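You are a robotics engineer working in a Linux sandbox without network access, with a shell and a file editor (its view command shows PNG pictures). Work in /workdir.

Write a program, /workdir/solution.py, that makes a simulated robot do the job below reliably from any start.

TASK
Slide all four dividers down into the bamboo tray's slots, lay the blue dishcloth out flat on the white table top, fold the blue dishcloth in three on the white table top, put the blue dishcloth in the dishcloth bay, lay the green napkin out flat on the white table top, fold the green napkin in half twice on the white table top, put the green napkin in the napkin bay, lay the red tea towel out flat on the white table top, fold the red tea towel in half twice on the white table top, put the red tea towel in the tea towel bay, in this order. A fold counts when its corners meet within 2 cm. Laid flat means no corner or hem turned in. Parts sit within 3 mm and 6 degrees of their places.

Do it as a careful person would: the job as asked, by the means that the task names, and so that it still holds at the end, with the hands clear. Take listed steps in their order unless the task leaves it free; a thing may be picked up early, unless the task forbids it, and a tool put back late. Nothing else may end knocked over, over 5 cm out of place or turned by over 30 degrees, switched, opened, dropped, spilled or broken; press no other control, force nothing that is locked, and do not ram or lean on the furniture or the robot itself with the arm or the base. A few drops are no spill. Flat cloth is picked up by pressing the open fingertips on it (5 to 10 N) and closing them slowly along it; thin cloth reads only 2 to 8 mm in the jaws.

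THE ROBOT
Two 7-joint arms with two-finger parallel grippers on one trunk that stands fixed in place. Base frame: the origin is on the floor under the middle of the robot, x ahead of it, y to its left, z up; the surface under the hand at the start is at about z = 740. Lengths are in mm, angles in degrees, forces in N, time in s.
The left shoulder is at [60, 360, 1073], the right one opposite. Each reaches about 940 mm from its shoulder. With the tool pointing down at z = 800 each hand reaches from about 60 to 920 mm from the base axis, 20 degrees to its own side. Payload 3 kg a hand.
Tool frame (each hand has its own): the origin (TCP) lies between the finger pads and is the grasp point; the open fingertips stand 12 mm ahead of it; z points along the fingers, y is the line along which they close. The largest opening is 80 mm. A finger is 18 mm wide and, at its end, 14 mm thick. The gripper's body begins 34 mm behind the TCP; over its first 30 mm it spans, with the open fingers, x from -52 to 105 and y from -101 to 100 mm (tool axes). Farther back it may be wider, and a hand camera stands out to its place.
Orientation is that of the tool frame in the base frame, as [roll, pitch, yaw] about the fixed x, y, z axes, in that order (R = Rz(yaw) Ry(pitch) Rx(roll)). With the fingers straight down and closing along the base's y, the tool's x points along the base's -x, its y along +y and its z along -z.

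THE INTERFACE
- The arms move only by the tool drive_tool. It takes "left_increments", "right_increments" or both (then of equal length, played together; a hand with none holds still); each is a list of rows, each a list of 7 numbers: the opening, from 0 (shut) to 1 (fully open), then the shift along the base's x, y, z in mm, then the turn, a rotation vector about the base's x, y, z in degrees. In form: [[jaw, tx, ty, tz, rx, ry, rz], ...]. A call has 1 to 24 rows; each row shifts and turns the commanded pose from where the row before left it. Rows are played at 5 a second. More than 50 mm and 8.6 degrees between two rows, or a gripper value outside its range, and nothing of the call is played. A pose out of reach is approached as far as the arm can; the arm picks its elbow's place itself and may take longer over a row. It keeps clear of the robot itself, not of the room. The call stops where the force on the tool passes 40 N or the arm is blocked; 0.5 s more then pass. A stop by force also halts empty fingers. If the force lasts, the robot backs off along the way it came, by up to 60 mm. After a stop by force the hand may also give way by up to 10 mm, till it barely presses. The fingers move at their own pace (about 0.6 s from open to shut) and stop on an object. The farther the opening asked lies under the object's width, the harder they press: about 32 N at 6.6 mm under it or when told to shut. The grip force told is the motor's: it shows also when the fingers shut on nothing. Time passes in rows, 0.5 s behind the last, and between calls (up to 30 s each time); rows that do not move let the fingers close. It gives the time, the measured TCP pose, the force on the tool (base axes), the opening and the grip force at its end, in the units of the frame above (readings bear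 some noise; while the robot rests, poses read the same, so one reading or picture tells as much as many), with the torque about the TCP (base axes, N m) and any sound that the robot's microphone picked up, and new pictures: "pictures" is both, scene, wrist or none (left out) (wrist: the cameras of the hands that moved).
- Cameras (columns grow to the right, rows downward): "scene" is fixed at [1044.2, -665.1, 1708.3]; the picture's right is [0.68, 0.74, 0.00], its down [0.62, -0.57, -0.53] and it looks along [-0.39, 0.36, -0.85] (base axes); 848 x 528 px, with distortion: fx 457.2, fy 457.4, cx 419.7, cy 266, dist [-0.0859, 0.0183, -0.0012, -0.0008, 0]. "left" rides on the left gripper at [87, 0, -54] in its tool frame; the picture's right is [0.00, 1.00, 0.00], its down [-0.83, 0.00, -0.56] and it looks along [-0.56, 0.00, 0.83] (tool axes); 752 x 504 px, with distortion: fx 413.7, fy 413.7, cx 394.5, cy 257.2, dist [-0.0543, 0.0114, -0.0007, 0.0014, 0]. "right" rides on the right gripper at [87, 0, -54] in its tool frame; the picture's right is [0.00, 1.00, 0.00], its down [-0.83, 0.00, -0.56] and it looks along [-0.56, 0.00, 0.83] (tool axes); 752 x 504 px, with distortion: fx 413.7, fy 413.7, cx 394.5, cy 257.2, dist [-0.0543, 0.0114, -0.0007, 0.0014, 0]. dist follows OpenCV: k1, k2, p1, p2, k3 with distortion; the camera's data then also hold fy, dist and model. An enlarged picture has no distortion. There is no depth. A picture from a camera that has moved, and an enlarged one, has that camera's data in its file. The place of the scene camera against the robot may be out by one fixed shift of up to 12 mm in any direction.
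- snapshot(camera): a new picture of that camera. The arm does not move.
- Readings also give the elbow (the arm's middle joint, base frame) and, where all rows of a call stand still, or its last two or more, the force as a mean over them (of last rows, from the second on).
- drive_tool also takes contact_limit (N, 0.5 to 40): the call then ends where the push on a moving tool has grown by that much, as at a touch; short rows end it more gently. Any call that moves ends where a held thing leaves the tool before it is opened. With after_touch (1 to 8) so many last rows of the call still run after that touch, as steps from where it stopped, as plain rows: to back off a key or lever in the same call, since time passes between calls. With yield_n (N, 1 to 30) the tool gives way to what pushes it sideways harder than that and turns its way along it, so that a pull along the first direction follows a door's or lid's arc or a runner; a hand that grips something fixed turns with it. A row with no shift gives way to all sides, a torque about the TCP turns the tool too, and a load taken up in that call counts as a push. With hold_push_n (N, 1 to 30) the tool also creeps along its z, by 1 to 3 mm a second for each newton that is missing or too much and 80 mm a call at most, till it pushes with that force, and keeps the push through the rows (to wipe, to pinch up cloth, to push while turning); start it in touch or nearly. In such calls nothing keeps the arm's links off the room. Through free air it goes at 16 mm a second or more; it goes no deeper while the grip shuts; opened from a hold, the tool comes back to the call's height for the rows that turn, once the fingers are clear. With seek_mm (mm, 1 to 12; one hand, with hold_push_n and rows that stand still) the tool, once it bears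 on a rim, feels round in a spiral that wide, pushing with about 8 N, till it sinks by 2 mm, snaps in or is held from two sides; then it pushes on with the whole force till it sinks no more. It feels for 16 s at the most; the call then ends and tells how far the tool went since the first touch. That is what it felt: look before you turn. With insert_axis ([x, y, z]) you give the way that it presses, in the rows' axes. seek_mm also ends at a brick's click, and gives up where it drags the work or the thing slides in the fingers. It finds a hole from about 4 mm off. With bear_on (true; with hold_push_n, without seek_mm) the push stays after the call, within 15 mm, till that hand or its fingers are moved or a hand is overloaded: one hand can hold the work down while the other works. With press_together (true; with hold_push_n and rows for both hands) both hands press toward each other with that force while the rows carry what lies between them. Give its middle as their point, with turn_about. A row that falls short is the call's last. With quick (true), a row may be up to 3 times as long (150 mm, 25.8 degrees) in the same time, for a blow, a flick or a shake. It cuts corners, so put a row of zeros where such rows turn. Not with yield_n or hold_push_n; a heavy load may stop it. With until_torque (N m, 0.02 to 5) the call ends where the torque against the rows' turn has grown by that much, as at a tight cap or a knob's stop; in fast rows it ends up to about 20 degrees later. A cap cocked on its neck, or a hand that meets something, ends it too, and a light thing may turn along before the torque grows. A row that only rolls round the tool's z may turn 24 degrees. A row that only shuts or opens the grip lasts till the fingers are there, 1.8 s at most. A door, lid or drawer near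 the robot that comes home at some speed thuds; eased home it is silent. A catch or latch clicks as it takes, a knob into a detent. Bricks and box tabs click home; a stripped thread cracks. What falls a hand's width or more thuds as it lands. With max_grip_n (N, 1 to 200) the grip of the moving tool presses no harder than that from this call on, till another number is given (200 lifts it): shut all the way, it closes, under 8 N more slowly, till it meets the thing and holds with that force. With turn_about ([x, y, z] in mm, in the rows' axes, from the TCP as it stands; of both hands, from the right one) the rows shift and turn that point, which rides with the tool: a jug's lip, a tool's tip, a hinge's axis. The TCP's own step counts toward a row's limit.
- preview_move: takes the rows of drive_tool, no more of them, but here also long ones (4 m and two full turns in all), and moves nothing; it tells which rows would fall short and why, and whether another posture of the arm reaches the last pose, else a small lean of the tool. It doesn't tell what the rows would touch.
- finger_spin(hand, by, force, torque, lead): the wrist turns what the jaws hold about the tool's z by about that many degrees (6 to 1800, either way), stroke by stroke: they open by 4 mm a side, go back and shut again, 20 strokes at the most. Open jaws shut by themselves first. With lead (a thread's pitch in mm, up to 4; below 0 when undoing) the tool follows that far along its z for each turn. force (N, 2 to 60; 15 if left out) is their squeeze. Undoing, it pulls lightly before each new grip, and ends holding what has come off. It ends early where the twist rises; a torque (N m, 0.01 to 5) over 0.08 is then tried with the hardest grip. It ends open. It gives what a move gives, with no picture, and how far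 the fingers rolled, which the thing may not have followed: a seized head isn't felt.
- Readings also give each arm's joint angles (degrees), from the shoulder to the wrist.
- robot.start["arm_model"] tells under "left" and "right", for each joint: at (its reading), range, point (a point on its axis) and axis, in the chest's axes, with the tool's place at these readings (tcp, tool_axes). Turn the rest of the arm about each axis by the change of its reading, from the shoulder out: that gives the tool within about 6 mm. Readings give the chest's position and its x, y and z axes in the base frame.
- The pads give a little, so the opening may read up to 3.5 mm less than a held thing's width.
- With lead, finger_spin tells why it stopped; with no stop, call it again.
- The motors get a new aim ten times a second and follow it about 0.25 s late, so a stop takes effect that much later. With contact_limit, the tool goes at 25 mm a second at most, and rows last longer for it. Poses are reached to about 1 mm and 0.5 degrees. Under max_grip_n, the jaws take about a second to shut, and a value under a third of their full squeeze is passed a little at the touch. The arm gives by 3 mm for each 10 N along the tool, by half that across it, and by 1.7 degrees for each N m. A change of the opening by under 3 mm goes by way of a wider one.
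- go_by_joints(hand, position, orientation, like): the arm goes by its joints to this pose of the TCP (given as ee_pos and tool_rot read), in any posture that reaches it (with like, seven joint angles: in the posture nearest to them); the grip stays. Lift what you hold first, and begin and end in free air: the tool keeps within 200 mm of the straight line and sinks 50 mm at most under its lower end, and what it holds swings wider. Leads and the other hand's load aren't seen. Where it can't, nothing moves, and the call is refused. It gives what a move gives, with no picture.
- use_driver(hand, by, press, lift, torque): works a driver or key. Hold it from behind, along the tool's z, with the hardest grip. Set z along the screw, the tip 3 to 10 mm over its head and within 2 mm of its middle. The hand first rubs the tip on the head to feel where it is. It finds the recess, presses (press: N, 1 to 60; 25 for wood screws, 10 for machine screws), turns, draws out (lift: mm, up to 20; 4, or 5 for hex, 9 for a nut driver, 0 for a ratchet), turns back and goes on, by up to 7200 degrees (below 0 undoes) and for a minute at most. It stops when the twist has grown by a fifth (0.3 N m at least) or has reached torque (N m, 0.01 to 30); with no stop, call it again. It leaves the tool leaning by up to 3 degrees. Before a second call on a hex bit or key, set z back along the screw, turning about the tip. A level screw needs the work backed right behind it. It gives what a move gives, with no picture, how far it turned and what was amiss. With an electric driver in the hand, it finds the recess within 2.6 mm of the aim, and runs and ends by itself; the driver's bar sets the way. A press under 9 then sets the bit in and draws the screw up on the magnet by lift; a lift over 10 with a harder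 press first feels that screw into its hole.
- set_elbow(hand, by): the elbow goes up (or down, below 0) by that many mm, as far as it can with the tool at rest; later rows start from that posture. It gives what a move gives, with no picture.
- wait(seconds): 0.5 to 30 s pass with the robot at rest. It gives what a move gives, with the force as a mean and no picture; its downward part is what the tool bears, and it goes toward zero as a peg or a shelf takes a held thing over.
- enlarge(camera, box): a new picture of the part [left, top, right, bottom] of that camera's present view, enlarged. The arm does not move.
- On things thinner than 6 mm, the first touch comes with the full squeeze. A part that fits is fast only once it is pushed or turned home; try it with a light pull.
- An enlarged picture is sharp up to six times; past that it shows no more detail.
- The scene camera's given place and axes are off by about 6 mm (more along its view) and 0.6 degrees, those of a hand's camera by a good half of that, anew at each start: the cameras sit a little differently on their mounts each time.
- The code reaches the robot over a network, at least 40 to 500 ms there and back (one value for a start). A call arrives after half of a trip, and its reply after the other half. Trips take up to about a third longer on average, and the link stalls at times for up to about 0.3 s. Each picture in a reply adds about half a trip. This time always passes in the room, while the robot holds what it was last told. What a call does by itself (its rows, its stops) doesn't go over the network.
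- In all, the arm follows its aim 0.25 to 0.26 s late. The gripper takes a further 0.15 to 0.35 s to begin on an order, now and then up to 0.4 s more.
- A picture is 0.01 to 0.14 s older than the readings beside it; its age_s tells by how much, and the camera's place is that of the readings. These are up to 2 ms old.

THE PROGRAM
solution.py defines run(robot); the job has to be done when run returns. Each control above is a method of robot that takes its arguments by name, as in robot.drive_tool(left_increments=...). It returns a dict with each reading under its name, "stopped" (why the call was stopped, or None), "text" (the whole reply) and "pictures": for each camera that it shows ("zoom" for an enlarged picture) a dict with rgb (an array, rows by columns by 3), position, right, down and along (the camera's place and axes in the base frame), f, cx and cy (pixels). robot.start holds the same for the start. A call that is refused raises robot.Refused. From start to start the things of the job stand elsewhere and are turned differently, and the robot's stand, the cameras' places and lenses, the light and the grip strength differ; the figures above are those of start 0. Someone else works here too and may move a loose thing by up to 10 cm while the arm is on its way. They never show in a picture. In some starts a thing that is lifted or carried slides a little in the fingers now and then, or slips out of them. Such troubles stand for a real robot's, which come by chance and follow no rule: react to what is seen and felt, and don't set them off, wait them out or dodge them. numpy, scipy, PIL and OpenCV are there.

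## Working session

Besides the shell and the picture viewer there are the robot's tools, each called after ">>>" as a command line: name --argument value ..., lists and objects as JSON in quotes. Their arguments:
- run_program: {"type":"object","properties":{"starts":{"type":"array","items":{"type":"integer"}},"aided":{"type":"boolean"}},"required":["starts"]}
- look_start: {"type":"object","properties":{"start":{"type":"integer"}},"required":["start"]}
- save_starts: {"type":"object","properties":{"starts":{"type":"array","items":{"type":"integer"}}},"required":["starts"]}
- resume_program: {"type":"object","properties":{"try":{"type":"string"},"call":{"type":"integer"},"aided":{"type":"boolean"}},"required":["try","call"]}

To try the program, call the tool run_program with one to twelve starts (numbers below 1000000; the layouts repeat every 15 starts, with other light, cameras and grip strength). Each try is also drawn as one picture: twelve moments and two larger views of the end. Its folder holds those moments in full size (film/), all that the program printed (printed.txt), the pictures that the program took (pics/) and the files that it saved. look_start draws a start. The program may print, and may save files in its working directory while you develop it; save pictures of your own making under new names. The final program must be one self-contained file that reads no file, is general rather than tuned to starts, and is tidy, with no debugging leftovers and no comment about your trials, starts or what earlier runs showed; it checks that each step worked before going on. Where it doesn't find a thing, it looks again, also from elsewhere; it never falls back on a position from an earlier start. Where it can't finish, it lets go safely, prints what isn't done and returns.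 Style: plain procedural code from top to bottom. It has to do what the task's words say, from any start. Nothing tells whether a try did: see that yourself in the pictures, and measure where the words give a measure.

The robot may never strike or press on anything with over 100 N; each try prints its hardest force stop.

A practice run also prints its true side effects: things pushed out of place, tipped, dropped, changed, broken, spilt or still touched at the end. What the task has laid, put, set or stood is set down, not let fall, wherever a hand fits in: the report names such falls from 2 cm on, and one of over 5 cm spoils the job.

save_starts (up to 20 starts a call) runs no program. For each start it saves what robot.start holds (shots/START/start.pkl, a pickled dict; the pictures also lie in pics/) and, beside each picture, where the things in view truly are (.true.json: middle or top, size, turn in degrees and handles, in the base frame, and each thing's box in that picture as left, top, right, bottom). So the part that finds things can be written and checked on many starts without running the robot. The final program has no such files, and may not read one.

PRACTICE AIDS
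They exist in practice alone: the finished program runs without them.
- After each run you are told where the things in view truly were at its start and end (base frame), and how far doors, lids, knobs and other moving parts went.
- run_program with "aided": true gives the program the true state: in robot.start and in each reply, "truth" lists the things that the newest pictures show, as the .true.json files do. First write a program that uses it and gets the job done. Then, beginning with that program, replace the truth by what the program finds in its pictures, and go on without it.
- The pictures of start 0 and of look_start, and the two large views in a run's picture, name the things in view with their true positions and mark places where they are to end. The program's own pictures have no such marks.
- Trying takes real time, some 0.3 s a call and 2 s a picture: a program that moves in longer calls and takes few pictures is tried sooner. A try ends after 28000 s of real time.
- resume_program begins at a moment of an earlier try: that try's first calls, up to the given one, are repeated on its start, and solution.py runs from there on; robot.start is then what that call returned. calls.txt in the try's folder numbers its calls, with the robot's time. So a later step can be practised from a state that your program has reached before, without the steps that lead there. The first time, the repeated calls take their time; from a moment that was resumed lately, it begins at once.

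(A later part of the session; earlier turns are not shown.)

```bash
cd /workdir; cat src/e_outline.py src/f_handling.py
```

```text
# ---------------------------------------------------------------- seeing the cloths

# For each cloth: the range of its hue, the least depth of its colour, its short and long side, the length of outline
# that gives a hem's direction, and whether it is to be folded in three rather than in half twice.
CLOTHS = {"blue dishcloth": {"hue": (-160, -100), "depth": 0.24, "sides": (250, 250), "leg": 12, "thirds": True},
          "green napkin": {"hue": (105, 165), "depth": 0.2, "sides": (250, 250), "leg": 12, "thirds": False},
          "red tea towel": {"hue": (-20, 20), "depth": 0.15, "sides": (260, 370), "leg": 24, "thirds": False}}


def colour_test(name):
    def test(logs):
        hue, depth = hue_and_depth(logs)
        return (hue > CLOTHS[name]["hue"][0]) & (hue < CLOTHS[name]["hue"][1]) & (depth > CLOTHS[name]["depth"])
    return test


def outline_of(view, name, z=TABLE + 2):
    """The cloth's outline, anticlockwise in steps of 1 mm, and for each point whether the picture is cut off there."""
    x, y = view["position"][:2]
    box = (state["edge"] - 90, 1160, max(y - 620, state["tray"][1] - 200), min(y + 620, state["tray"][1] + 1120))
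    pixels = project(view, plane_grid(box, z))
    shown = sample(view["valid"], pixels) > 0.99
    mask = cv2.morphologyEx(np.uint8(colour_test(name)(sample(view["logs"], pixels)) & shown), cv2.MORPH_OPEN, np.ones((2, 2)))
    if name == "red tea towel":
        mask = cv2.morphologyEx(mask, cv2.MORPH_CLOSE, cv2.getStructuringElement(cv2.MORPH_ELLIPSE, (45, 45)))
    contours = cv2.findContours(mask, cv2.RETR_EXTERNAL, cv2.CHAIN_APPROX_NONE)[0]
    if not contours or max(map(cv2.contourArea, contours)) < 600:
        return None, None
    cells = max(contours, key=cv2.contourArea)[:, 0, ::-1]
    cut = cv2.erode(np.uint8(shown), np.ones((7, 7)), borderValue=0)[tuple(cells.T)] == 0
    points = ndimage.gaussian_filter1d(cells + [box[0] - 0.5, box[2] - 0.5], 1.0, axis=0, mode="wrap")
    run = np.r_[0, np.cumsum(np.linalg.norm(np.diff(points, axis=0), axis=1))]
    steps = np.arange(0, run[-1] + 0.5)
    outline = np.column_stack([np.interp(steps, run, points[:, 0]), np.interp(steps, run, points[:, 1]), 0 * steps + z])
    return outline, np.interp(steps, run, cut) > 0


def area_of(outline):
    return cv2.contourArea(np.float32(outline[:, :2]))


def middle_of(outline):
    moments = cv2.moments(np.float32(outline[:, :2]))
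    return np.array([moments["m10"] / moments["m00"], moments["m01"] / moments["m00"], TABLE])


def corners_of(outline, cut, span=12):
    """The outline's corners, those most like a true corner of the cloth first.

    Each has its tip, the bearing that leads from there into the cloth, its angle and its rating from 0 to 1."""
    def shifted(k):
        return np.roll(outline, -k, 0)

    ahead, behind = shifted(9) - outline, outline - shifted(-9)
    bend = np.degrees(np.arctan2(np.cross(behind, ahead)[:, 2], (ahead * behind).sum(1)))
    peaks = (bend == ndimage.maximum_filter1d(bend, 17, mode="wrap")) & (bend > 35)
    corners = []
    for i in np.flatnonzero(peaks & ~ndimage.maximum_filter1d(cut, 21, mode="wrap")):
        lines, straight = [], []
        for side in (1, -1):
            leg = outline.take(i + side * np.arange(3, 60), 0, mode="wrap")
            start, direction = leg[:span].mean(0), unit(leg[span - 3:span + 1].mean(0) - leg[:4].mean(0))
            astray = np.abs(np.cross(leg - start, direction)[:, 2]) > span / 12 + 0.12 * np.arange(len(leg))
            lines.append((start, direction))
            straight.append(3 + np.r_[astray, True].argmax())
        (a, u), (b, v) = lines
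        angle = (bearing(v) - bearing(u)) % 360
        if 10 < angle < 150:
            tip = a + u * np.cross(b - a, v)[2] / np.cross(u, v)[2]
            blunt = np.linalg.norm(outline - tip, axis=1).min() * math.sin(math.radians(angle / 2)) / 0.7
            rating = (math.exp(-((angle - 88) / (45 if angle < 88 else 25)) ** 2) * math.exp(-(max(blunt - span / 10, 0) / 1.8) ** 2)
                      * min(1, min(straight) / 28) * min(1, 0.4 + sum(straight) / 150))
            corners.append({"tip": outline[i], "inward": bearing(u) + angle / 2, "angle": angle, "rating": rating})
    return sorted(corners, key=lambda c: -c["rating"])


def covers(outline, points):
    """Whether each point lies within the outline."""
    origin = outline[:, :2].min(0) - 2
    mask = np.zeros(np.int32(np.ptp(outline[:, :2], axis=0) + 5), np.uint8)
    cv2.fillPoly(mask, [np.int32(outline[:, 1::-1] - origin[::-1] + 0.5)], 1)
    cells = np.clip(np.int32(np.asarray(points)[..., :2] - origin + 0.5), 0, np.array(mask.shape) - 1)
    return mask[cells[..., 0], cells[..., 1]] > 0


def quadrangle_of(outline):
    """The corners (near right, far right, far left, near left) in which the outline's four sides would meet."""
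    box = np.array([at(p, outline[0, 2]) for p in cv2.boxPoints(cv2.minAreaRect(np.float32(outline[:, :2])))])
    box = box[np.argsort([bearing(p - box.mean(0)) for p in box])]
    box = np.roll(box, -np.argmin(box[:, 0] + box[:, 1]), 0)
    for _ in range(2):
        sides = np.roll(box, -1, 0) - box
        lengths = np.linalg.norm(sides, axis=1)
        along = ((outline[:, None] - box) * sides).sum(2) / lengths ** 2
        nearest = np.abs(np.cross(outline[:, None] - box, sides)[..., 2] / lengths).argmin(1)
        lines = []
        for k in range(4):
            points = outline[(nearest == k) & (np.abs(along[:, k] - 0.5) < 0.44), :2]
            if len(points) < 10:
                return box
            line = cv2.fitLine(np.float32(points), cv2.DIST_HUBER, 1.5, 0.01, 0.01).ravel()
            lines.append((at(line[2:], outline[0, 2]), at(line[:2], 0)))
        crossings = [(a, u, b, v, np.cross(u, v)[2]) for (a, u), (b, v) in zip(lines[-1:] + lines[:-1], lines)]
        if min(abs(c[4]) for c in crossings) < 0.5:
            return box
        box = np.array([a + u * np.cross(b - a, v)[2] / sine for a, u, b, v, sine in crossings])
    return box


def side_lengths(corners):
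    """The lengths of the right, far, left and near side."""
    return np.linalg.norm(np.roll(corners, -1, 0) - corners, axis=1)


def departure(outline, corners):
    """How far the outline strays from the quadrangle, and the quadrangle's corners from the outline."""
    polygon = np.float32(corners[:, :2])
    astray = max(abs(cv2.pointPolygonTest(polygon, tuple(map(float, p[:2])), True)) for p in outline[::3])
    return astray, max(np.linalg.norm(outline - c, axis=1).min() for c in corners)


def seen_along(corners, direction):
    """The same corners, beginning with the side that runs most nearly along this bearing."""
    sides = np.roll(corners, -1, 0) - corners
    return np.roll(corners, -np.argmax(sides @ heading(direction) / side_lengths(corners)), 0)


def inner_points(outline):
    """Points of the table within the outline, and how far in each of them is."""
    low, high = outline.min(0) - 4, outline.max(0) + 4
    grid = plane_grid((low[0], high[0], low[1], high[1]), TABLE, 2.0)
    depths = 2 * ndimage.distance_transform_edt(covers(outline, grid))
    return grid[depths > 0], depths[depths > 0]


# ---------------------------------------------------------------- handling cloth

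SIDE = {"left": 1, "right": -1}
OTHER = {"left": "right", "right": "left"}


def work_place(x, y=0.0):
    """A point of the table, with y counted from the line beside the tray on which the cloths are worked."""
    return np.array([x, np.clip(state["home"][1] + 505, -60, 60) + y, TABLE])


def reaching(hand, p, R):
    """The orientation R, leaning out no more than it must for the hand to reach p."""
    axis = heading(bearing(np.asarray(p) - SHOULDER[hand]) - 90)
    leans = np.arange(0, 71, 2.0)
    margins = [reach_margin(hand, p, turn(axis, lean) @ R) for lean in leans]
    return turn(axis, leans[np.argmax(np.minimum(margins, 8))]) @ R


def carry(hand, p, R, **pace):
    return way(hand, p, reaching(hand, p, R), **pace)


def has_cloth(hand):
    return aim(hand)[2] < 0.1 and 0.8 < opening(hand) < 40


def both_hold():
    return all(map(has_cloth, HANDS))


def see_cloth(name, near, height):
    """Look down on a cloth till all of it shows. Gives its outline, and where the picture cuts that off."""
    for _ in range(3):
        hand = "left" if near[1] > 0 else "right"
        back = 0 if inside_tray(near) else 0.15 * height
        view = look(hand, near - [back, 0, 0], height, -180 * SIDE[hand], park(OTHER[hand]))
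        outline, cut = outline_of(view, name)
        if outline is None or not cut.any():
            break
        near, height = at((outline.min(0) + outline.max(0)) / 2, TABLE), height + 40
    return outline, cut


def find_cloth(name, near, height=480):
    """As see_cloth, but a cloth that isn't there is sought all over the table. The outline is None if it is nowhere."""
    outline, cut = see_cloth(name, near, height)
    for place in (work_place(680, 300), work_place(680, -100), at(state["tray"], TABLE), work_place(900, 100)):
        if outline is None:
            outline, cut = see_cloth(name, place, 540)
    return outline, cut


def over(spot, R, height=0.0):
    """Where the TCP is when the fingertips' lowest edge stands this high over cloth at the spot."""
    edge = FINGERTIP * R[:, 2] - 9 * R[:, 0] * np.clip(R[2, 0] * 8, -1, 1)
    return at(spot, TABLE + 3 + height) - edge


def leaning(hand, spot, yaw, lean=0.0, most=24):
    """The orientation for a pinch, leaning only so that both fingertips stay level; None where the spot is out of reach."""
    for change in sorted(range(-50, 19, 2), key=abs):
        R = tool(yaw, lean + change, yaw)
        if -most <= lean + change <= 23 and reach_margin(hand, over(spot, R, 28), R) > 2:
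            return R
    return None


def press_on(poses, gaps, force):
    """Set the fingertips down on the cloth; poses gives each hand's spot and orientation. Gives whether they got there."""
    def above(height, **pace):
        return both(*[way(hand, over(spot, R, height), R, **pace) for hand, (spot, R) in poses.items()])

    for hand in poses:
        unwind(hand)
    go(both(*[carry(hand, over(spot, R, 80), R, jaw=gaps[hand], speed=450) for hand, (spot, R) in poses.items()],
            *[park(hand) for hand in HANDS if hand not in poses and not has_cloth(hand)]))
    if any(inside_tray(spot, 40) for spot, _ in poses.values()):
        go(above(9, speed=25), contact_limit=4)
    else:
        go(above(28, speed=140), above(6, speed=60))
    if any(np.linalg.norm((position(hand) - over(spot, R))[:2]) > 10 for hand, (spot, R) in poses.items()):
        note("press_on missed", [position(hand) - over(spot, R) for hand, (spot, R) in poses.items()])
        return False
    for _ in range(3):
        go(both(*[way(hand, rows=5) for hand in poses]), hold_push_n=force)
        if all(state["reply"][hand + "_force"][2] > force / 3 for hand in poses):
            break
    return True


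def pinch(poses, gaps, force=7):
    """Press the open fingertips on the cloth and close them slowly along it. Gives whether every hand got hold."""
    if press_on(poses, gaps, force):
        for _ in range(3):
            if not go(both(*[way(hand, jaw=0, rows=3) for hand in poses]), hold_push_n=force)["stopped"]:
                break
    note("pinch", {h: (gaps[h], position(h)[2], opening(h)) for h in poses})
    return all(map(has_cloth, poses))


def rise(hands, height=70):
    go(both(*[carry(hand, aim(hand)[0] + height * UP, aim(hand)[1], speed=200) for hand in hands]))


def let_go(hands, gap=60):
    if hands:
        go(both(*[way(hand, jaw=gap) for hand in hands]))
        rise(hands)


def release(hands, outward, gap):
    """Undo a pinch: the finger on the cloth's side stays where it is while the other one opens toward the bearing."""
    shifts = {hand: aim(hand)[1][:, 1] * (aim(hand)[1][:, 1] @ heading(outward)) * gap / 2 for hand in hands}
    go(both(*[way(hand, aim(hand)[0] + at(shifts[hand], 0), jaw=gap, rows=5) for hand in hands]),
       both(*[way(hand, rows=2) for hand in hands]))
    if state["reply"]["stopped"]:
        go(both(*[way(hand, jaw=gap) for hand in hands]))
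    rise(hands, 90)


def set_down_cloth():
    """Lower whatever cloth is still held to the table, and let go with both hands."""
    held = [hand for hand in HANDS if has_cloth(hand)]
    if held:
        floor = TABLE + 35 + TRAY_RIM * any(inside_tray(aim(hand)[0], 110) for hand in held)
        go(both(*[carry(hand, at(aim(hand)[0], min(floor, aim(hand)[0][2])), aim(hand)[1], speed=150) for hand in held]))
    let_go(HANDS)


def take_heap(outline):
    """Pinch a cloth somewhere well within its outline, clear of the tray's walls. Gives the hand that holds it, or None."""
    points, depths = inner_points(outline)
    walls = distance_to(tray_shape()[1:], state["tray"], points + 30 * UP)
    merit = (np.minimum(depths, 45) - 3 * np.maximum(42 - walls, 0) - 3 * np.maximum(state["edge"] + 45 - points[:, 0], 0)
             - np.linalg.norm(points - points.mean(0), axis=1) / 10)
    merits = {hand: merit - np.maximum(np.linalg.norm((points - SHOULDER[hand])[:, :2], axis=1) - 700, 0) ** 2 / 1000
              - 100 * (hand == "left") * inside_tray(points, 100) for hand in HANDS}
    hand = max(HANDS, key=lambda h: merits[h].max())
    spot = points[merits[hand].argmax()]
    gap = 70 if walls[merits[hand].argmax()] > 65 else 44
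    R = leaning(hand, spot, bearing(spot - SHOULDER[hand]) - 180 * SIDE[hand], most=34)
    if R is not None and pinch({hand: (spot, R)}, {hand: gap}):
        return hand
    let_go([hand], gap)
    return None


def clear_work_area(names):
    """Move those of these cloths aside that lie where another one is to be spread out."""
    for name, aside in zip(names[::-1], (work_place(670, 430), work_place(880, 350))):
        near = work_place(750, 250)
        for _ in range(3):
            outline, _ = find_cloth(name, near)
            if outline is None or outline[:, 1].min() > work_place(0, 235)[1] - 40 * (outline[:, 0].min() > 790):
                break
            shot("aside " + name, outline)
            near, hand = middle_of(outline), take_heap(outline)
            if hand:
                R, height = aim(hand)[1], TABLE + 0.75 * CLOTHS[name]["sides"][1]
                goal = aside if hand == "left" else work_place(680, 50)
                go(carry(hand, at(aim(hand)[0], height), R), carry(hand, at(goal, height), R), way(hand, rows=2),
                   carry(hand, at(goal, TABLE + 45), R, speed=150))
                near = at(position(hand), TABLE)
                set_down_cloth()


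def hem_leans(axis, span):
    """The yaw and lean of each hand at a hem that runs from the right one to the left one; close together, they lean apart."""
    room = np.interp(wrap(axis - 90) + 90, [0, 45, 90, 135, 180], [255, 175, 175, 195, 285])
    lean = np.clip((room - span) / 6, 0, 17)
    return {hand: (axis - 90 - 90 * SIDE[hand], lean * (1 - 0.3 * SIDE[hand] * heading(axis)[0])) for hand in HANDS}


def hold(span, middle, height, axis, tilt=0.0, **pace):
    """The waypoint at which a held hem lies along this axis, this high over the place of its middle.

    tilt swings the fingertips to the right of the axis."""
    ways = []
    for hand, (yaw, lean) in hem_leans(axis, span).items():
        R = turn(heading(axis), -tilt) @ tool(yaw, lean, yaw)
        ways.append(carry(hand, over(middle + SIDE[hand] * span / 2 * heading(axis), R, height), R, **pace))
    return both(*ways)


def swing(span, first, last, **pace):
    """Waypoints that take a held hem in small turns from one (middle, height, axis) to another."""
    count = max(math.ceil(abs(last[2] - first[2]) / 15), 1)
    return [hold(span, *[a + (b - a) * k / count for a, b in zip(first, last)], **pace) for k in range(count + 1)]


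def axis_from(right, left):
    return wrap(bearing(left - right) - 90) + 90
```

```bash
cd /workdir; cat src/g_flatten.py
```

```text
# ---------------------------------------------------------------- laying a cloth out flat

# The ways to pinch a corner, as its depth from the tip and the fingers' gap: beside all its layers, or on the top one.
ASTRIDE, ON_TOP = (18, 60), (34, 42)


def is_flat(name, outline):
    short, long = CLOTHS[name]["sides"]
    corners = quadrangle_of(outline)
    misfit = min(np.abs(side_lengths(corners) - [a, b, a, b]).max() for a, b in ((short, long), (long, short)))
    astray, missing = departure(outline, corners)
    return (misfit < 14 and astray < 11 and missing < 9 and area_of(outline) > 0.975 * short * long
            and corners[:, 0].min() > state["edge"] and first_fold_grip(name, outline) is not None)


def rated_corners(name, outline, cut, origin, shunned):
    """The outline's corners and its point farthest from the origin, each with its worth for a pinch.

    shunned lists places that promise less, each with a radius."""
    corners = corners_of(outline, cut, CLOTHS[name]["leg"])[:8]
    distances = np.linalg.norm((outline - origin)[:, :2], axis=1) * (outline[:, 0] > state["edge"] + 25)
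    k = distances.argmax()
    if not cut[k]:
        around = outline.take(range(k - 35, k + 36), 0, mode="wrap").mean(0)
        corners.append({"tip": outline[k], "inward": bearing(around - outline[k]), "angle": 80, "rating": 0.08})
    for corner in corners:
        corner["misses"] = sum(np.linalg.norm((corner["tip"] - p)[:2]) < radius for p, radius in shunned)
        corner["worth"] = (corner["rating"] + 0.05) * 0.35 ** corner["misses"]
        corner["out"] = np.linalg.norm((corner["tip"] - origin)[:2]) / max(distances[k], 1)
    return corners


def corner_pose(hand, corner, style, toward=None):
    """The spot and orientation at which a hand pinches a corner, or None; toward is the yaw that leaves it untwisted."""
    depth, gap = style
    depth += np.clip((88 - corner["angle"]) / 5, 0, 8) + 5 * min(corner["misses"], 2)
    spot = at(corner["tip"] + depth * heading(corner["inward"]), TABLE)
    middle = bearing(spot - SHOULDER[hand]) - 45 * SIDE[hand]
    toward = middle if toward is None else toward
    wanted = toward + wrap(corner["inward"] - toward)
    yaw = np.clip(wanted, max(middle - 155, -40 * SIDE[hand] - 175), min(middle + 155, -40 * SIDE[hand] + 175))
    R = leaning(hand, spot, yaw)
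    on_table = spot[0] - abs(heading(yaw)[1]) * (gap / 2 + 7) > state["edge"] + 6 and not inside_tray(spot, 60)
    return (spot, R) if R is not None and on_table and abs(yaw - wanted) < 25 else None


def hands_fit(poses):
    """Whether both hands can stand at these spots without meeting."""
    if any(pose is None for pose in poses.values()):
        return False
    chord = at(poses["left"][0] - poses["right"][0], 0)
    facing = [-SIDE[hand] * unit(chord) @ R for hand, (_, R) in poses.items()]
    bulk = sum(max(55, 100 * abs(y) + 20 * abs(x), 115 * x + 30 * abs(y)) for x, y, _ in facing)
    arms = np.interp(bearing(chord), [0, 45, 90, 135, 180], [228, 111, 111, 168, 261])
    return 3 < bearing(chord) < 177 and np.linalg.norm(chord) > max(bulk, arms) + 15


def like_a_side(name, distance):
    """How well a distance between two corners fits a side of the cloth, from 0 to 1; the long side counts for more."""
    return max(weight * math.exp(-((distance - side + 8) / 28) ** 2) for side, weight in zip(CLOTHS[name]["sides"], (0.6, 1.0)))


def best_pair(name, corners, style):
    """The two corners that promise most when taken with both hands, as {hand: (corner, pose)}; empty if none do."""
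    best = (0.12, {})
    for right, left in itertools.permutations(corners, 2):
        distance, axis = np.linalg.norm(left["tip"] - right["tip"]), axis_from(right["tip"], left["tip"])
        merit = right["worth"] * left["worth"] * (0.2 + like_a_side(name, distance)) * (distance > 185)
        if merit > best[0]:
            poses = {"left": corner_pose("left", left, style, axis - 180), "right": corner_pose("right", right, style, axis)}
            if hands_fit(poses):
                best = (merit, {"left": (left, poses["left"]), "right": (right, poses["right"])})
    return best[1]


def best_single(corners, style):
    """The corner that promises most for one hand, as {hand: (corner, pose)}; empty if none does."""
    for corner in sorted(corners, key=lambda c: -c["worth"] * (0.3 + c["out"])):
        for hand in sorted(HANDS, key=lambda h: np.linalg.norm(corner["tip"] - SHOULDER[h])):
            pose = corner_pose(hand, corner, style)
            if pose is not None and corner["worth"] > 0.04:
                return {hand: (corner, pose)}
    return {}


def best_partner(name, corners, style, holder, trust):
    """The corner that the free hand had best take; trust tells how surely the holder has a true corner."""
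    hand, held = OTHER[holder], at(position(holder), TABLE)

    def merit(corner):
        distance = np.linalg.norm(corner["tip"] - held) + 12
        return corner["worth"] * (min(trust + 0.2, 1) * like_a_side(name, distance) + 0.4 * corner["out"] ** 2) * (distance > 150)

    for corner in sorted(corners, key=merit, reverse=True):
        ends = {hand: corner["tip"], holder: held}
        pose = corner_pose(hand, corner, style, axis_from(ends["right"], ends["left"]) - 90 - 90 * SIDE[hand])
        if merit(corner) > 0.004 and hands_fit({hand: pose, holder: (held, orientation(holder))}):
            return {hand: (corner, pose)}
    return {}


def hang_and_draw(name, hand):
    """Let the cloth hang from one hand, and draw it out over the table so that its other corners show; the hand keeps hold."""
    length, tail = math.hypot(*CLOTHS[name]["sides"]) - 16, -102 * SIDE[hand]
    end, R = work_place(710, SIDE[hand] * (length - 170)), tool(tail)

    def place(back, height, **pace):
        return carry(hand, over(end + back * heading(tail), R, height), R, **pace)

    p, now, _ = aim(hand)
    go(both(carry(hand, at([max(p[0], state["edge"] + 70), p[1]], max(p[2], TABLE + 0.8 * length)), now), park(OTHER[hand])),
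       place(length + 50, length + 40, speed=220), way(hand, rows=4))
    if has_cloth(hand):
        go(place(50, 34), place(0, 18, speed=150))


def stretch(name):
    """Lift the cloth with both hands and pull it straight between them. Gives their distance then."""
    short, long = CLOTHS[name]["sides"]
    right, left = aim("right")[0], aim("left")[0]
    span, top = np.linalg.norm((left - right)[:2]) - 6, (work_place(700), long + 5, 90)
    rise(HANDS, 90)
    if both_hold():
        go(*swing(span, (at((left + right) / 2, TABLE), 130, axis_from(right, left)), top), hold(span, *top, rows=2))
    if both_hold():
        before = position("left") - position("right")
        more = max(math.hypot(short, long) - 10 - span, 10) / 2
        go(both(*[way(hand, aim(hand)[0] + SIDE[hand] * more * heading(90), speed=25) for hand in HANDS]), contact_limit=2.5)
        span += (position("left") - position("right") - before)[1] - 8
    note("stretched", round(np.linalg.norm((left - right)[:2])), round(span), [opening(h) for h in HANDS], (state["reply"]["stopped"] or "")[:70])
    watch("taut", 150)
    return span


def lay_by_hem(span, length):
    """Draw the hanging cloth down on the table, and let its held hem go past the near edge, where that falls open."""
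    end = work_place(state["edge"] - 28)
    start = work_place(min(end[0] + length + 100, 880))
    go(hold(span, work_place(700), length + 10, 90), hold(span, start, length - 5, 90, speed=150),
       hold(span, start, length - 5, 90, rows=3), hold(span, end + [70, 0, 0], 32, 90, speed=200), hold(span, end, 8, 90, speed=150))
    laid = both_hold()
    if laid:
        let_go(HANDS)
        watch("laid", 110)
    return laid


def spread(name, span, hand):
    """Draw the hanging cloth out toward the far side, so that its lower corners show, and let go with one hand."""
    height = min(CLOTHS[name]["sides"][1], 290) - 20
    go(hold(span, work_place(530), height + 20, 90, speed=200), hold(span, work_place(530), height, 90, rows=2),
       hold(span, work_place(725), 36, 90, speed=200), hold(span, work_place(775), 12, 90, speed=150))
    spread_out = both_hold()
    if spread_out:
        let_go([hand])
    return spread_out


def draw_smooth(name, outline):
    """Press the shut fingers on the far corners and draw the cloth away by them, which rolls out what lies behind."""
    short, long = CLOTHS[name]["sides"]
    corners, (points, depths) = quadrangle_of(outline), inner_points(outline)
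    length = short if side_lengths(corners)[3] > (short + long) / 2 else long
    near_hem = min(bay_place(name)[0], 590) - short / 6 if CLOTHS[name]["thirds"] else state["edge"] + (30 if length == short else 18)
    poses, pulls = {}, {}
    for hand, corner in zip(HANDS, corners[[2, 1]]):
        spot = points[(np.linalg.norm(points - corner + [20, 14 * SIDE[hand], 0], axis=1) + 20 * np.maximum(12 - depths, 0)).argmin()]
        pulls[hand] = np.array([np.clip(near_hem + length - corner[0], 30, 150), 2 * SIDE[hand], 0])
        poses[hand] = (spot, reaching(hand, over(spot + pulls[hand], DOWN), tool(-90 * SIDE[hand])))
    if hands_fit(poses) and press_on(poses, dict.fromkeys(HANDS, 4), 4):
        go(both(*[way(hand, aim(hand)[0] + pulls[hand], speed=60) for hand in HANDS]), hold_push_n=4)
    note("drawn", pulls, state["reply"]["stopped"])
    rise(HANDS)


def lay_out_flat(name, near):
    """Take the cloth by corner after corner till two of one side are held, and lay it down by them. Gives its outline, or None."""
    short, long = CLOTHS[name]["sides"]
    last, trust, taken, shunned, doubled, lays = None, {}, {}, [], False, 0
    for _ in range(70):
        held = [hand for hand in HANDS if has_cloth(hand)]
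        if len(held) == 2:
            span, weaker = stretch(name), min(HANDS, key=trust.get)
            length = span + sum(taken.values())
            side = next((side for side in (short, long) if abs(length - side) < 25), None)
            doubled, shunned, near, last = short == long and length > 1.25 * long, [], work_place(620), None
            if both_hold() and side and lay_by_hem(span, short + long - side):
                last, lays = "laid", lays + 1
            elif both_hold() and spread(name, span, weaker):
                last, shunned = "spread", [(position(weaker), 70)]
            continue
        if held and last != "spread":
            hang_and_draw(name, held[0])
            last, shunned, doubled, near = "spread", [], False, at(position(held[0]), TABLE)
            continue
        if held:
            hand, spot = OTHER[held[0]], position(held[0])
            outline, cut = outline_of(look(hand, (590, spot[1] + 270 * SIDE[hand]), 480, -180 * SIDE[hand]), name)
            corners = [] if outline is None else rated_corners(name, outline, cut, spot, shunned)
            style = ON_TOP if doubled else ASTRIDE
            chosen = best_partner(name, corners, style, held[0], trust[held[0]]) if len(shunned) < 4 else {}
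            shot("partner %s %.2f" % (style, trust[held[0]]), outline, corners, [c["tip"] for c, _ in chosen.values()])
            if not chosen:
                set_down_cloth()
                last, shunned, near = None, [(spot, 70)], work_place(650)
                continue
        else:
            outline, cut = find_cloth(name, near)
            if outline is None or is_flat(name, outline):
                return outline
            near, share = middle_of(outline), area_of(outline) / short / long
            if last == "laid" and share > 0.55:
                shot("draw %.2f" % share, outline)
                draw_smooth(name, outline)
                last, near = "drawn", near + [60, 0, 0]
                continue
            if last == "drawn" and share > 0.95:
                shot("wait %.2f" % share, outline)
                take_reply(state["robot"].wait(seconds=8))
                last = None
                continue
            corners = rated_corners(name, outline, cut, near, shunned)
            style = ON_TOP if lays % 2 and share < 0.55 else ASTRIDE
            chosen = (last != "laid" and best_pair(name, corners, style)) or best_single(corners, style)
            shot("take %s %.2f" % (style, share), outline, corners, [c["tip"] for c, _ in chosen.values()])
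            last = None
            if not chosen:
                hand = take_heap(outline)
                trust[hand], taken[hand] = 0, 35
                continue
        pinch({hand: pose for hand, (_, pose) in chosen.items()}, dict.fromkeys(chosen, style[1]))
        for hand, (corner, (spot, _)) in chosen.items():
            trust[hand], taken[hand] = corner["rating"] + 0.25 * len(held), 5 + 0.7 * np.linalg.norm(corner["tip"] - spot)
            shunned += [(corner["tip"], 15)] * (not has_cloth(hand))
        let_go([hand for hand in chosen if not has_cloth(hand)], style[1])
    set_down_cloth()
    return None
```

```bash
cd /workdir; cat src/h_folding.py src/i_run.py
```

```text
# ---------------------------------------------------------------- folding a cloth and putting it in its bay

FARTHEST_BAY = 735.0


def bay_place(name, inward=TRAY_WIDTH / 2, z=TABLE):
    """A point on the middle line of the cloth's bay, this far in from the outside of the tray's left wall."""
    return placed(state["tray"], [BAYS[name][0] * state["way round"], TRAY_WIDTH / 2 - inward, z - TABLE])


def grip_across(corners, share):
    """The poses for pinching a cloth at its left and right side, this share of the way along it; None if out of reach."""
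    right, left = corners[0] + share * (corners[1] - corners[0]), corners[3] + share * (corners[2] - corners[3])
    axis = axis_from(right, left)
    spots = {"left": at(left - 11 * heading(axis), TABLE), "right": at(right + 11 * heading(axis), TABLE)}
    leans = hem_leans(axis, np.linalg.norm(spots["left"] - spots["right"]))
    poses = {hand: (spot, leaning(hand, spot, *leans[hand])) for hand, spot in spots.items()}
    return poses if -15 < axis < 195 and all(R is not None for _, R in poses.values()) else None


def first_fold_grip(name, outline):
    """The poses for pinching a flat cloth to fold it along its long sides; None where it lies badly for that."""
    corners, (short, long) = quadrangle_of(outline), CLOTHS[name]["sides"]
    if CLOTHS[name]["thirds"]:
        return grip_across(corners, 2 / 3) if abs(axis_from(*corners[[0, 3]]) - 90) < 25 else None
    turned = [np.roll(corners, k, 0) for k in (0, 1, -1)]
    grips = [grip_across(c, 1 / 2) for c in turned if side_lengths(c)[3] > long - 30]
    return next((grip for grip in grips if grip), None)


def take_across(poses, gap, force):
    """Pinch with both hands. Gives the span, the middle and the axis of the line between them, or None."""
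    if poses and pinch(poses, dict.fromkeys(HANDS, gap), force):
        left, right = poses["left"][0], poses["right"][0]
        return np.linalg.norm(left - right) - 2, (left + right) / 2, axis_from(right, left)
    let_go(HANDS, gap)
    return None


def fold_in_three(name, outline, gap):
    """Carry the line two thirds of the way in over to the near hem, so that the cloth lies in three layers."""
    line = take_across(first_fold_grip(name, outline), gap, 8)
    if line:
        span, middle, axis = line
        third = CLOTHS[name]["sides"][0] / 3
        radius = third - gap / 2
        arc = ((15 - third, 18), (-0.4 * radius, 0.7 * radius), (0.3 * radius, 0.75 * radius), (0.75 * radius, 0.5 * radius), (radius - 3, 13))
        go(*[hold(span, middle + (third + s) * heading(axis + 90), height, axis, speed=80) for s, height in arc])
        watch("thirds", 80)
        if both_hold():
            release(HANDS, axis + 90, gap)
        else:
            set_down_cloth()


def fold_in_half(line, length, gap, crease, axis, tilt):
    """Lift the cloth by its middle line till both halves hang, and draw them down on the table, crease first."""
    span, middle, first_axis = line
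    free, back = (length - gap) / 2, heading(axis - 90)
    drag = 45 + tilt
    go(*swing(span, (middle, free + 25, first_axis), (crease + (free + drag) * back, free + 25, axis), speed=130),
       hold(span, crease + (free + drag) * back, free + 15, axis, tilt, rows=4))
    watch("lifted", 80)
    if both_hold():
        path = ((free + drag - 25, free - 10, 1), (free / 2 + drag / 2 + 10, free / 2 + 5, 1), (40, 25, 0.3), (0, 7, 0))
        go(*[hold(span, crease + s * back, height, axis, share * tilt, speed=120) for s, height, share in path])
        watch("down", 60)
    if both_hold():
        release(HANDS, axis + 90, gap)
    else:
        set_down_cloth()


def fold_once(name, outline, gap):
    """Fold a flat cloth into a strip that lies aslant, so that both hands fit at its middle. Gives where it is then."""
    short, middle = CLOTHS[name]["sides"][0], work_place(665, 20)
    line = take_across(first_fold_grip(name, outline), gap, 8)
    if line:
        fold_in_half(line, short, gap, middle - (short / 4 - gap / 2) * heading(-45), 45, 0)
    return middle


def fold_again(name, outline, gap):
    """Fold the strip in half, so that its tail lies in line with the bay. Gives where it is then."""
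    long = CLOTHS[name]["sides"][1]
    tail = work_place(min(bay_place(name)[0], FARTHEST_BAY), 0.35 * long - 138)
    line = take_across(grip_across(seen_along(quadrangle_of(outline), 45), 1 / 2), gap, 9)
    if line:
        fold_in_half(line, long, gap, tail - (long - gap) / 2 * heading(45), 135, 28)
    return tail - long / 4 * heading(45)


def take_crease(edge, inward):
    """Pinch a folded cloth at the middle of its last crease: one finger rests on it, the other pushes the crease to that."""
    gap, u = 40, heading(inward)
    if press_on({"right": (edge + 12 * u, tool(inward - 90))}, {"right": gap}, 3):
        p = aim("right")[0]
        go(way("right", jaw=gap * 7 / 8), way("right", p + 14 * u, jaw=0, rows=7), way("right", p + 16 * u),
           way("right", rows=2), hold_push_n=3)
    note("crease", position("right"), opening("right"), state["reply"]["stopped"])
    return has_cloth("right")


def tow(name, inward, trail):
    """Tow the held cloth over the table and the tray's wall into its bay; the hand turns as the cloth trails behind it."""
    p, R, _ = aim("right")
    offset, tail = yaw_and_swing("right", R)[0] - inward, at(p, 0) + trail * heading(inward)
    end = TRAY_WIDTH / 2 + 0.45 * trail + 5
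    entry = np.clip(TRAY_WIDTH / 2 - own_axes(state["tray"], p)[1] + 10, -90, -30)
    profile = ((entry, p[2] - TABLE + 18), (-25, 90), (30, 90), (0.6 * end, 63), (end - 25, 38), (end, 24))
    ways, p = [way("right", p + 12 * UP, speed=60)], p + 12 * UP
    for goal in [bay_place(name, depth, TABLE + height) for depth, height in profile]:
        for p in np.linspace(p, goal, 1 + math.ceil(np.linalg.norm(goal - p) / 23))[1:]:
            tail = at(p, 0) + trail * unit(tail - at(p, 0))
            ways.append(way("right", p, tool(bearing(tail - p) + offset), speed=120))
    go(*ways)
    watch("towed", 70)


def put_in_bay(name, near):
    """Bring the bay within reach, and tow the folded cloth into it."""
    if locate_tray() is not None and bay_place(name)[0] > FARTHEST_BAY + 10:
        slide_tray(state["tray"] - [bay_place(name)[0] - FARTHEST_BAY, 0, 0, 0, 0, 0])
        locate_tray()
    outline, _ = find_cloth(name, near, 380)
    if outline is None:
        return
    corners = seen_along(quadrangle_of(outline), 65)
    edge, tail = at(corners[[0, 3]].mean(0), TABLE), at(corners[[1, 2]].mean(0), TABLE)
    inward, length = bearing(tail - edge), np.linalg.norm(tail - edge)
    if CLOTHS[name]["thirds"]:
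        if pinch({"right": (edge + 20 * heading(inward), tool(inward))}, {"right": 80}, 9):
            tow(name, inward, length - 20)
        let_go(["right"], 50)
    else:
        if take_crease(edge, inward):
            tow(name, inward, length - 30)
        release(["right"], state["tray"][3] - 90, 40)


def fits_size(outline, width, length, slack):
    """Whether an outline is a rectangle of this size, closely enough for the corners of its layers to meet."""
    corners = quadrangle_of(outline)
    sides = side_lengths(corners)
    misfits = [sides - [a, b, a, b] for a, b in ((width, length), (length, width))]
    return any(-20 * slack < m.min() and m.max() < 14 * slack for m in misfits) and max(departure(outline, corners)) < 14 * slack


def stage_of(name, outline, slack):
    """How far a cloth has come, as far as its outline tells."""
    short, long = CLOTHS[name]["sides"]
    folded = (short / 3, long) if CLOTHS[name]["thirds"] else (short / 2, long / 2)
    if inside_tray(outline).any():
        in_bay = (np.abs((outline - bay_place(name)) @ axes_of(state["tray"]))[:, :2] < [BAYS[name][1] / 2 + 8, 156]).all()
        return "in its bay" if in_bay and fits_size(outline, *folded, slack + 0.4) else "crumpled"
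    if fits_size(outline, *folded, slack):
        return "folded"
    if fits_size(outline, short / 2, long, slack - 0.2):
        return "folded once"
    return "flat" if is_flat(name, outline) else "crumpled"


def put_away(name):
    """Lay a cloth flat, fold it and put it in its bay. A step that fails is repeated; a spoilt fold is begun anew."""
    stages = ["crumpled", "flat"] + ["folded once"] * (not CLOTHS[name]["thirds"]) + ["folded", "in its bay"]
    stage, near, repeats, setbacks = "crumpled", work_place(700, 250), 0, 0
    while stage != "in its bay" and setbacks < 6:
        if stage == "crumpled":
            outline = lay_out_flat(name, near)
        else:
            if stage == "folded":
                put_in_bay(name, near)
                near = bay_place(name)
            elif stage == "folded once":
                near = fold_again(name, outline, 56 + 7 * repeats)
            elif CLOTHS[name]["thirds"]:
                fold_in_three(name, outline, 42 + 5 * repeats)
            else:
                near = fold_once(name, outline, 42 + 5 * repeats)
            outline, _ = find_cloth(name, near, 400)
        if outline is None:
            break
        shown, near = stage_of(name, outline, 1 + 0.12 * setbacks), middle_of(outline)
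        shot("%s > %s" % (stage, shown), outline, marks=quadrangle_of(outline), fold=True)
        if shown == stages[stages.index(stage) + 1]:
            stage, repeats = shown, 0
        elif shown == stage and repeats < 2:
            repeats += 1
        else:
            stage, repeats, setbacks = "crumpled", 0, setbacks + 1
    return stage


# ---------------------------------------------------------------- the job

def do_job(undone):
    """Work through the job in its order, striking each step that is done from the list."""
    if not survey():
        return
    state["home"] = state["tray"].copy()
    filled = put_in_dividers()
    put_tray_back()
    if not filled:
        return
    undone.pop(0)
    calibrate_left_camera()
    names = list(CLOTHS)
    for k, name in enumerate(names):
        clear_work_area(names[k + 1:])
        if put_away(name) != "in its bay":
            break
        undone.pop(0)
    put_tray_back()


def run(robot):
    begin(robot)
    undone = ["slide the dividers into the tray's slots"] + [f"lay out and fold the {name} and put it in its bay" for name in CLOTHS]
    try:
        do_job(undone)
    except robot.Refused as refusal:
        print("Stopped, since a move was refused:", refusal)
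    set_down_cloth()
    go(both(*map(park, HANDS)))
    for step in undone:
        print("Not done:", step)
```

```bash
cd /workdir; cat src/c_wood.py
```

```text
# ---------------------------------------------------------------- finding the tray and the dividers

# A pose is (x, y, z, yaw, pitch, roll), with the thing's own x along its long side.
# A shape is a list of boxes (x0, x1, y0, y1, z0, z1) in the thing's own axes, each with the test for its colour.
TRAY_LENGTH, TRAY_WIDTH, TRAY_FLOOR, TRAY_RIM = 504.0, 316.0, 5.0, 46.0
TRAY = [((-252, 252, -158, 158, 0, 5), is_bamboo), ((-252, 252, -158, -150, 0, 46), is_bamboo),
        ((-252, 252, 150, 158, 0, 46), is_bamboo)]
SLOTS = (-240.5, -113.5, 59.5, 240.0)
BAYS = {"blue dishcloth": (-177.0, 115.0), "green napkin": (-27.0, 161.0), "red tea towel": (150.0, 168.0)}
DIVIDER_LENGTH, DIVIDER_THICKNESS, DIVIDER_HEIGHT = 299.0, 12.0, 41.0
# Sunlight turns walnut as yellow as bamboo in the shade, so a divider is sought with three limits for its hue.
DIVIDER_SHAPES = [[((-149.5, 149.5, -6, 6, -20.5, 20.5), lambda logs, hue=hue: is_walnut(logs, hue))] for hue in (44, 49, 55)]
DIVIDER = DIVIDER_SHAPES[-1]
ON_TABLE, ANYHOW = [0, 1, 3], [0, 1, 2, 3, 4, 5]


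def axes_of(pose):
    return Rotation.from_euler("ZYX", pose[3:6], degrees=True).as_matrix()


def placed(pose, points):
    """Points given in a thing's own axes, in the base frame."""
    return np.asarray(points, float) @ axes_of(pose).T + pose[:3]


def own_axes(pose, points):
    return (np.asarray(points, float) - pose[:3]) @ axes_of(pose)


def distance_to(shape, pose, points):
    """How far each point is from a thing."""
    own = own_axes(pose, points)
    return np.min([np.linalg.norm(own - np.clip(own, box[::2], box[1::2]), axis=-1) for box, _ in shape], 0)


def slot_offset(n):
    return SLOTS[n] * state["way round"]


def tray_shape():
    """The tray with the dividers that sit in it."""
    return TRAY + [((slot_offset(n) - 6, slot_offset(n) + 6, -149.5, 149.5, 5, 46), is_walnut) for n in state["filled"]]


def outline_points(shape, k, eye):
    """Points on the edges of box k that are outlines from the eye: (places, edge directions, the box's middle there)."""
    limits = np.reshape(shape[k][0], (3, 2)).astype(float)
    found = []
    for a in range(3):
        b, c = (a + 1) % 3, (a + 2) % 3
        length = limits[a, 1] - limits[a, 0]
        for i, j in ((0, 0), (0, 1), (1, 0), (1, 1)):
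            facing = [(eye[m] - limits[m, n]) * (2 * n - 1) > 0 for m, n in ((b, i), (c, j))]
            if facing[0] != facing[1] and length > 10:
                for t in np.linspace(limits[a, 0] + 3.5, limits[a, 1] - 3.5, int(max(5, length / 10))):
                    p, middle = np.zeros(3), limits.mean(1)
                    p[[a, b, c]], middle[a] = (t, limits[b, i], limits[c, j]), t
                    found.append((p, np.eye(3)[a], middle))
    found = np.array(found)
    for box, _ in shape[:k] + shape[k + 1:]:
        with np.errstate(divide="ignore", invalid="ignore"):
            hits = (np.reshape(box, (3, 2)).T[:, None] + [[[-1.5]], [[1.5]]] - eye) / (found[:, 0] - eye)
        found = found[~(hits.min(0).max(1) < np.minimum(hits.max(0).min(1), 1.0))]
    return found[:, 0], found[:, 1], found[:, 2]


def measure_outline(view, shape, k, pose, reach):
    """Where the colour of box k ends near its expected outline: model points, their pixels, and the outward normals."""
    points, directions, middles = outline_points(shape, k, own_axes(pose, view["position"]))
    if not len(points):
        return np.zeros((0, 3)), np.zeros((0, 2)), np.zeros((0, 2))
    pixel = project(view, placed(pose, points))
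    along = project(view, placed(pose, points + directions)) - pixel
    along /= np.maximum(np.linalg.norm(along, axis=1, keepdims=True), 1e-9)
    normal = along[:, ::-1] * [1, -1]
    normal *= np.sign(((pixel - project(view, placed(pose, middles))) * normal).sum(1, keepdims=True))
    offsets = np.arange(-reach - 4, reach + 4.1, 0.5)
    lines = pixel[:, None] + offsets[None, :, None] * normal[:, None]
    colour = np.mean([sample(view["colour"], lines + m * along[:, None], 1) for m in (-2, -1, 0, 1, 2)], 0)
    usable, logs = sample(view["valid"], lines) > 0.99, np.log(colour)
    inside = shape[k][1](logs)
    edge = usable[:, :-16] & usable[:, 16:] & (inside[:, :-16] | inside[:, 3:-13]) & ~inside[:, 16:]
    step = np.linalg.norm(np.sqrt(colour[:, 6:-10]) - np.sqrt(colour[:, 10:-6]), axis=-1)
    strength = step * edge * (1 - 0.5 * (offsets[8:-8] / reach) ** 2)
    kept, best = np.flatnonzero(strength.max(1) > 0.04), strength.argmax(1)
    window = colour[kept[:, None], best[kept, None] + np.arange(3, 14)]
    change = window[:, :1] - window[:, -1:]
    share = np.clip(((window - window[:, -1:]) * change).sum(2) / np.maximum((change ** 2).sum(2), 1e-9), 0, 1)
    shifts = offsets[best[kept] + 3] + 0.5 * (share.sum(1) - 0.5)
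    return points[kept], pixel[kept] + shifts[:, None] * normal[kept], normal[kept]


def fit_outline(views, shape, pose, reaches, free=ON_TABLE, calibrate=False):
    """Refine a pose on the pictures' edges. Gives the pose, the edge points that agree, and the camera's mount."""
    start, free = np.r_[pose, np.zeros(6)], list(free) + list(range(6, 12)) * calibrate
    spread = np.array([20, 20, 10, 5, 5, 8, 2, 2, 2, 0.3, 0.3, 0.3])[free]
    best = start

    def changed(steps):
        values = start.copy()
        values[free] += steps * spread
        return values

    def mounted(values):
        return [remounted(v, values[6:]) for v in views] if calibrate else views

    def misses(steps):
        values = changed(steps)
        parts = [((project(v, placed(values, points)) - pixels) * normals).sum(1)
                 for v, (points, pixels, normals) in zip(mounted(values), edges)]
        return np.concatenate(parts + [steps])

    steps = np.zeros(len(free))
    for reach in reaches:
        edges = [[np.concatenate(part) for part in
                  zip(*[measure_outline(v, shape, k, best, reach) for k in range(len(shape))])] for v in mounted(best)]
        if free:
            steps = optimize.least_squares(misses, steps, loss="cauchy", f_scale=reach / 3, ftol=1e-3, xtol=1e-3).x
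            best = changed(steps)
    points = np.concatenate([e[0] for e in edges])
    return best[:6], points[np.abs(misses(steps)[:len(points)]) < 1.2], best[6:]


def best_rectangle(score, box, step, length, width, rim, bearings):
    """The pose at which a rectangle covers the most of the score while its rim covers the least."""
    half = int((math.hypot(length, width) / 2 + rim) / step) + 1
    xs, ys = np.meshgrid(*[np.arange(-half, half + 1) * step] * 2, indexing="ij")
    best = (-np.inf, None)
    for angle in bearings:
        u = heading(angle)
        beyond = np.maximum(np.abs(xs * u[0] + ys * u[1]) - length / 2, np.abs(ys * u[0] - xs * u[1]) - width / 2)
        inside = np.clip(0.5 - beyond / step, 0, 1)
        ring = np.clip(0.5 - (beyond - rim) / step, 0, 1) - inside
        kernel = inside / inside.sum() - 0.5 * ring / ring.sum()
        response = cv2.filter2D(np.float32(score), -1, np.float32(kernel), borderType=cv2.BORDER_CONSTANT)
        i, j = np.unravel_index(response.argmax(), response.shape)
        if response[i, j] > best[0]:
            best = (response[i, j], np.array([box[0] + i * step, box[2] + j * step, TABLE, angle, 0, 0]))
    return best


def table_edge(views):
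    """The x of the table's near edge, or None."""
    box = (330, 700, -700, 700)
    white = table_map(views, box, TABLE, 2, is_table)
    dark, pale = white < 0.3, white > 0.7
    rise = (dark[:-6] & dark[2:-4] & pale[4:-2] & pale[6:]).sum(1)
    return box[0] + 2 * (np.convolve(rise, np.ones(2), "same").argmax() + 3.0) if rise.max() > 40 else None


def search_tray(views):
    """The tray's rough pose from its colour, or None."""
    box = (150, 1150, -950, 50)
    score = np.nan_to_num(2 * table_map(views, box, TABLE + 20, 8, lambda logs: is_bamboo(logs) | is_walnut(logs)) - 1)
    score[:int((state["edge"] + 10 - box[0]) / 8)] = 0
    value, pose = best_rectangle(score, box, 8, TRAY_LENGTH, TRAY_WIDTH + 10, 30, np.arange(-39, 40, 3.0))
    return pose if value > 0.45 else None


def tray_is_pinned(points):
    """Whether the edge points found fix the tray both lengthwise and across."""
    across = (np.abs(points[:, 1]) > 157).sum()
    return (np.abs(points[:, 1]) < 149).sum() >= 20 and across >= 25


def inside_tray(points, margin=0.0):
    own = own_axes(state["tray"], points)
    return (np.abs(own[..., 0]) < TRAY_LENGTH / 2 + margin) & (np.abs(own[..., 1]) < TRAY_WIDTH / 2 + margin)


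def bars(cells, width, step):
    """The middles and bearings of bars of a divider's length and of this width that the points fill."""
    if len(cells) < 100:
        return []
    origin = cells.mean(0)
    cells = cells - origin
    half = int(np.linalg.norm(cells, axis=1).max()) + width
    counts = np.array([np.bincount(np.int32(cells @ heading(a + 90) + half + 0.5), minlength=2 * half + 2)
                       for a in np.arange(180) + 0.37], float)
    kernel = np.r_[[-0.06 * width] * 5, 0, 0, np.ones(width - 1), 0, 0, [-0.06 * width] * 5]
    response = ndimage.convolve1d(counts, kernel, axis=1) * step * step / (width * DIVIDER_LENGTH)
    peaks = np.argwhere((response == ndimage.maximum_filter(response, (9, 15))) & (response > 0.25))
    found = []
    for angle, offset in sorted(peaks, key=lambda k: -response[tuple(k)])[:7]:
        u, v = heading(angle + 0.37), heading(angle + 90.37)
        along = cells[np.abs(cells @ v - (offset - half)) < width / 2] @ u
        filled = np.convolve(np.bincount(np.int32(along - along.min())), np.ones(int(DIVIDER_LENGTH)))
        middle = along.min() + np.flatnonzero(filled >= 0.99 * filled.max()).mean() + 1 - DIVIDER_LENGTH / 2
        found.append((origin + middle * u + (offset - half) * v, angle + 0.37))
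    return found


def spine(pose):
    return placed(pose, [(x, 0, 0) for x in range(-140, 141, 10)])


def best_dividers(views, shape, guesses, reaches, free, least, known):
    """Those guesses that the pictures bear out once they are refined, the best first."""
    rated = []
    for guess in guesses:
        pose, points, _ = fit_outline(views, shape, guess, reaches, free)
        shown = np.concatenate([seen(v, spine(pose)) for v in views])
        walnut = np.concatenate([shape[0][1](sample(v["logs"], project(v, spine(pose)))) for v in views])
        lowest = pose[2] - np.abs(axes_of(pose)[2]) @ DIVIDER[0][0][1::2]
        borne = TABLE - 6 < lowest < TABLE + TRAY_RIM + 8 and (pose[0] > state["edge"] or inside_tray(pose[:3]))
        if borne and shown.sum() >= 15 and walnut[shown].mean() > 0.8 and len(points) > least * shown.sum():
            rated.append((len(points), pose))
    found = []
    for _, pose in sorted(rated, key=lambda r: -r[0]):
        others = [(DIVIDER, other) for other in known + found] + [(tray_shape(), state["tray"])]
        if all((distance_to(*other, spine(pose)) < 2).mean() < 0.2 for other in others):
            found.append(pose)
    return found


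def standing_dividers(views, box, least=0.8):
    """The dividers that stand on the table within the box (x0, x1, y0, y1); least is how plainly they must show."""
    box = (max(box[0], state["edge"] - 2), *box[1:])
    grid = plane_grid(box, TABLE + DIVIDER_HEIGHT / 2, 2.0)
    layers = np.array([table_map(views, box, TABLE + z, 2.0, DIVIDER[0][1]) for z in (12, 37)])
    solid = ~(layers < 0.9).any(0) & np.isfinite(layers).any(0) & ~inside_tray(grid, 5)
    guesses = [np.r_[middle, angle, 0, 0] for middle, angle in bars(grid[solid], 12, 2.0)]
    return best_dividers(views, DIVIDER, guesses, (5, 2), ON_TABLE, least, [])


def stray_dividers(views, shape, box, standing):
    """The dividers that lie or lean anywhere within the box, on the table or the tray, the plainest first."""
    guesses = []
    for z in (8, 24, 40, 56):
        grid = plane_grid(box, TABLE + z, 3.0)
        searched = np.where(inside_tray(grid, 10), shape is not DIVIDER, grid[..., 0] > state["edge"])
        cells = grid[searched & (table_map(views, box, TABLE + z, 3.0, shape[0][1]) > 0.9)]
        for known, pose in [(DIVIDER, other) for other in standing] + [(tray_shape()[3:], state["tray"])]:
            if known and len(cells):
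                cells = cells[distance_to(known, pose, cells + (25 - z) * UP) > 6]
        for width, roll in ((12, 0), (36, 90)):
            guesses += [np.r_[middle, angle, 0, roll] for middle, angle in bars(cells, width, 3.0)[:2]]
    return best_dividers(views, shape, guesses, (14, 7, 3, 2), ANYHOW, 0.7, standing)
```

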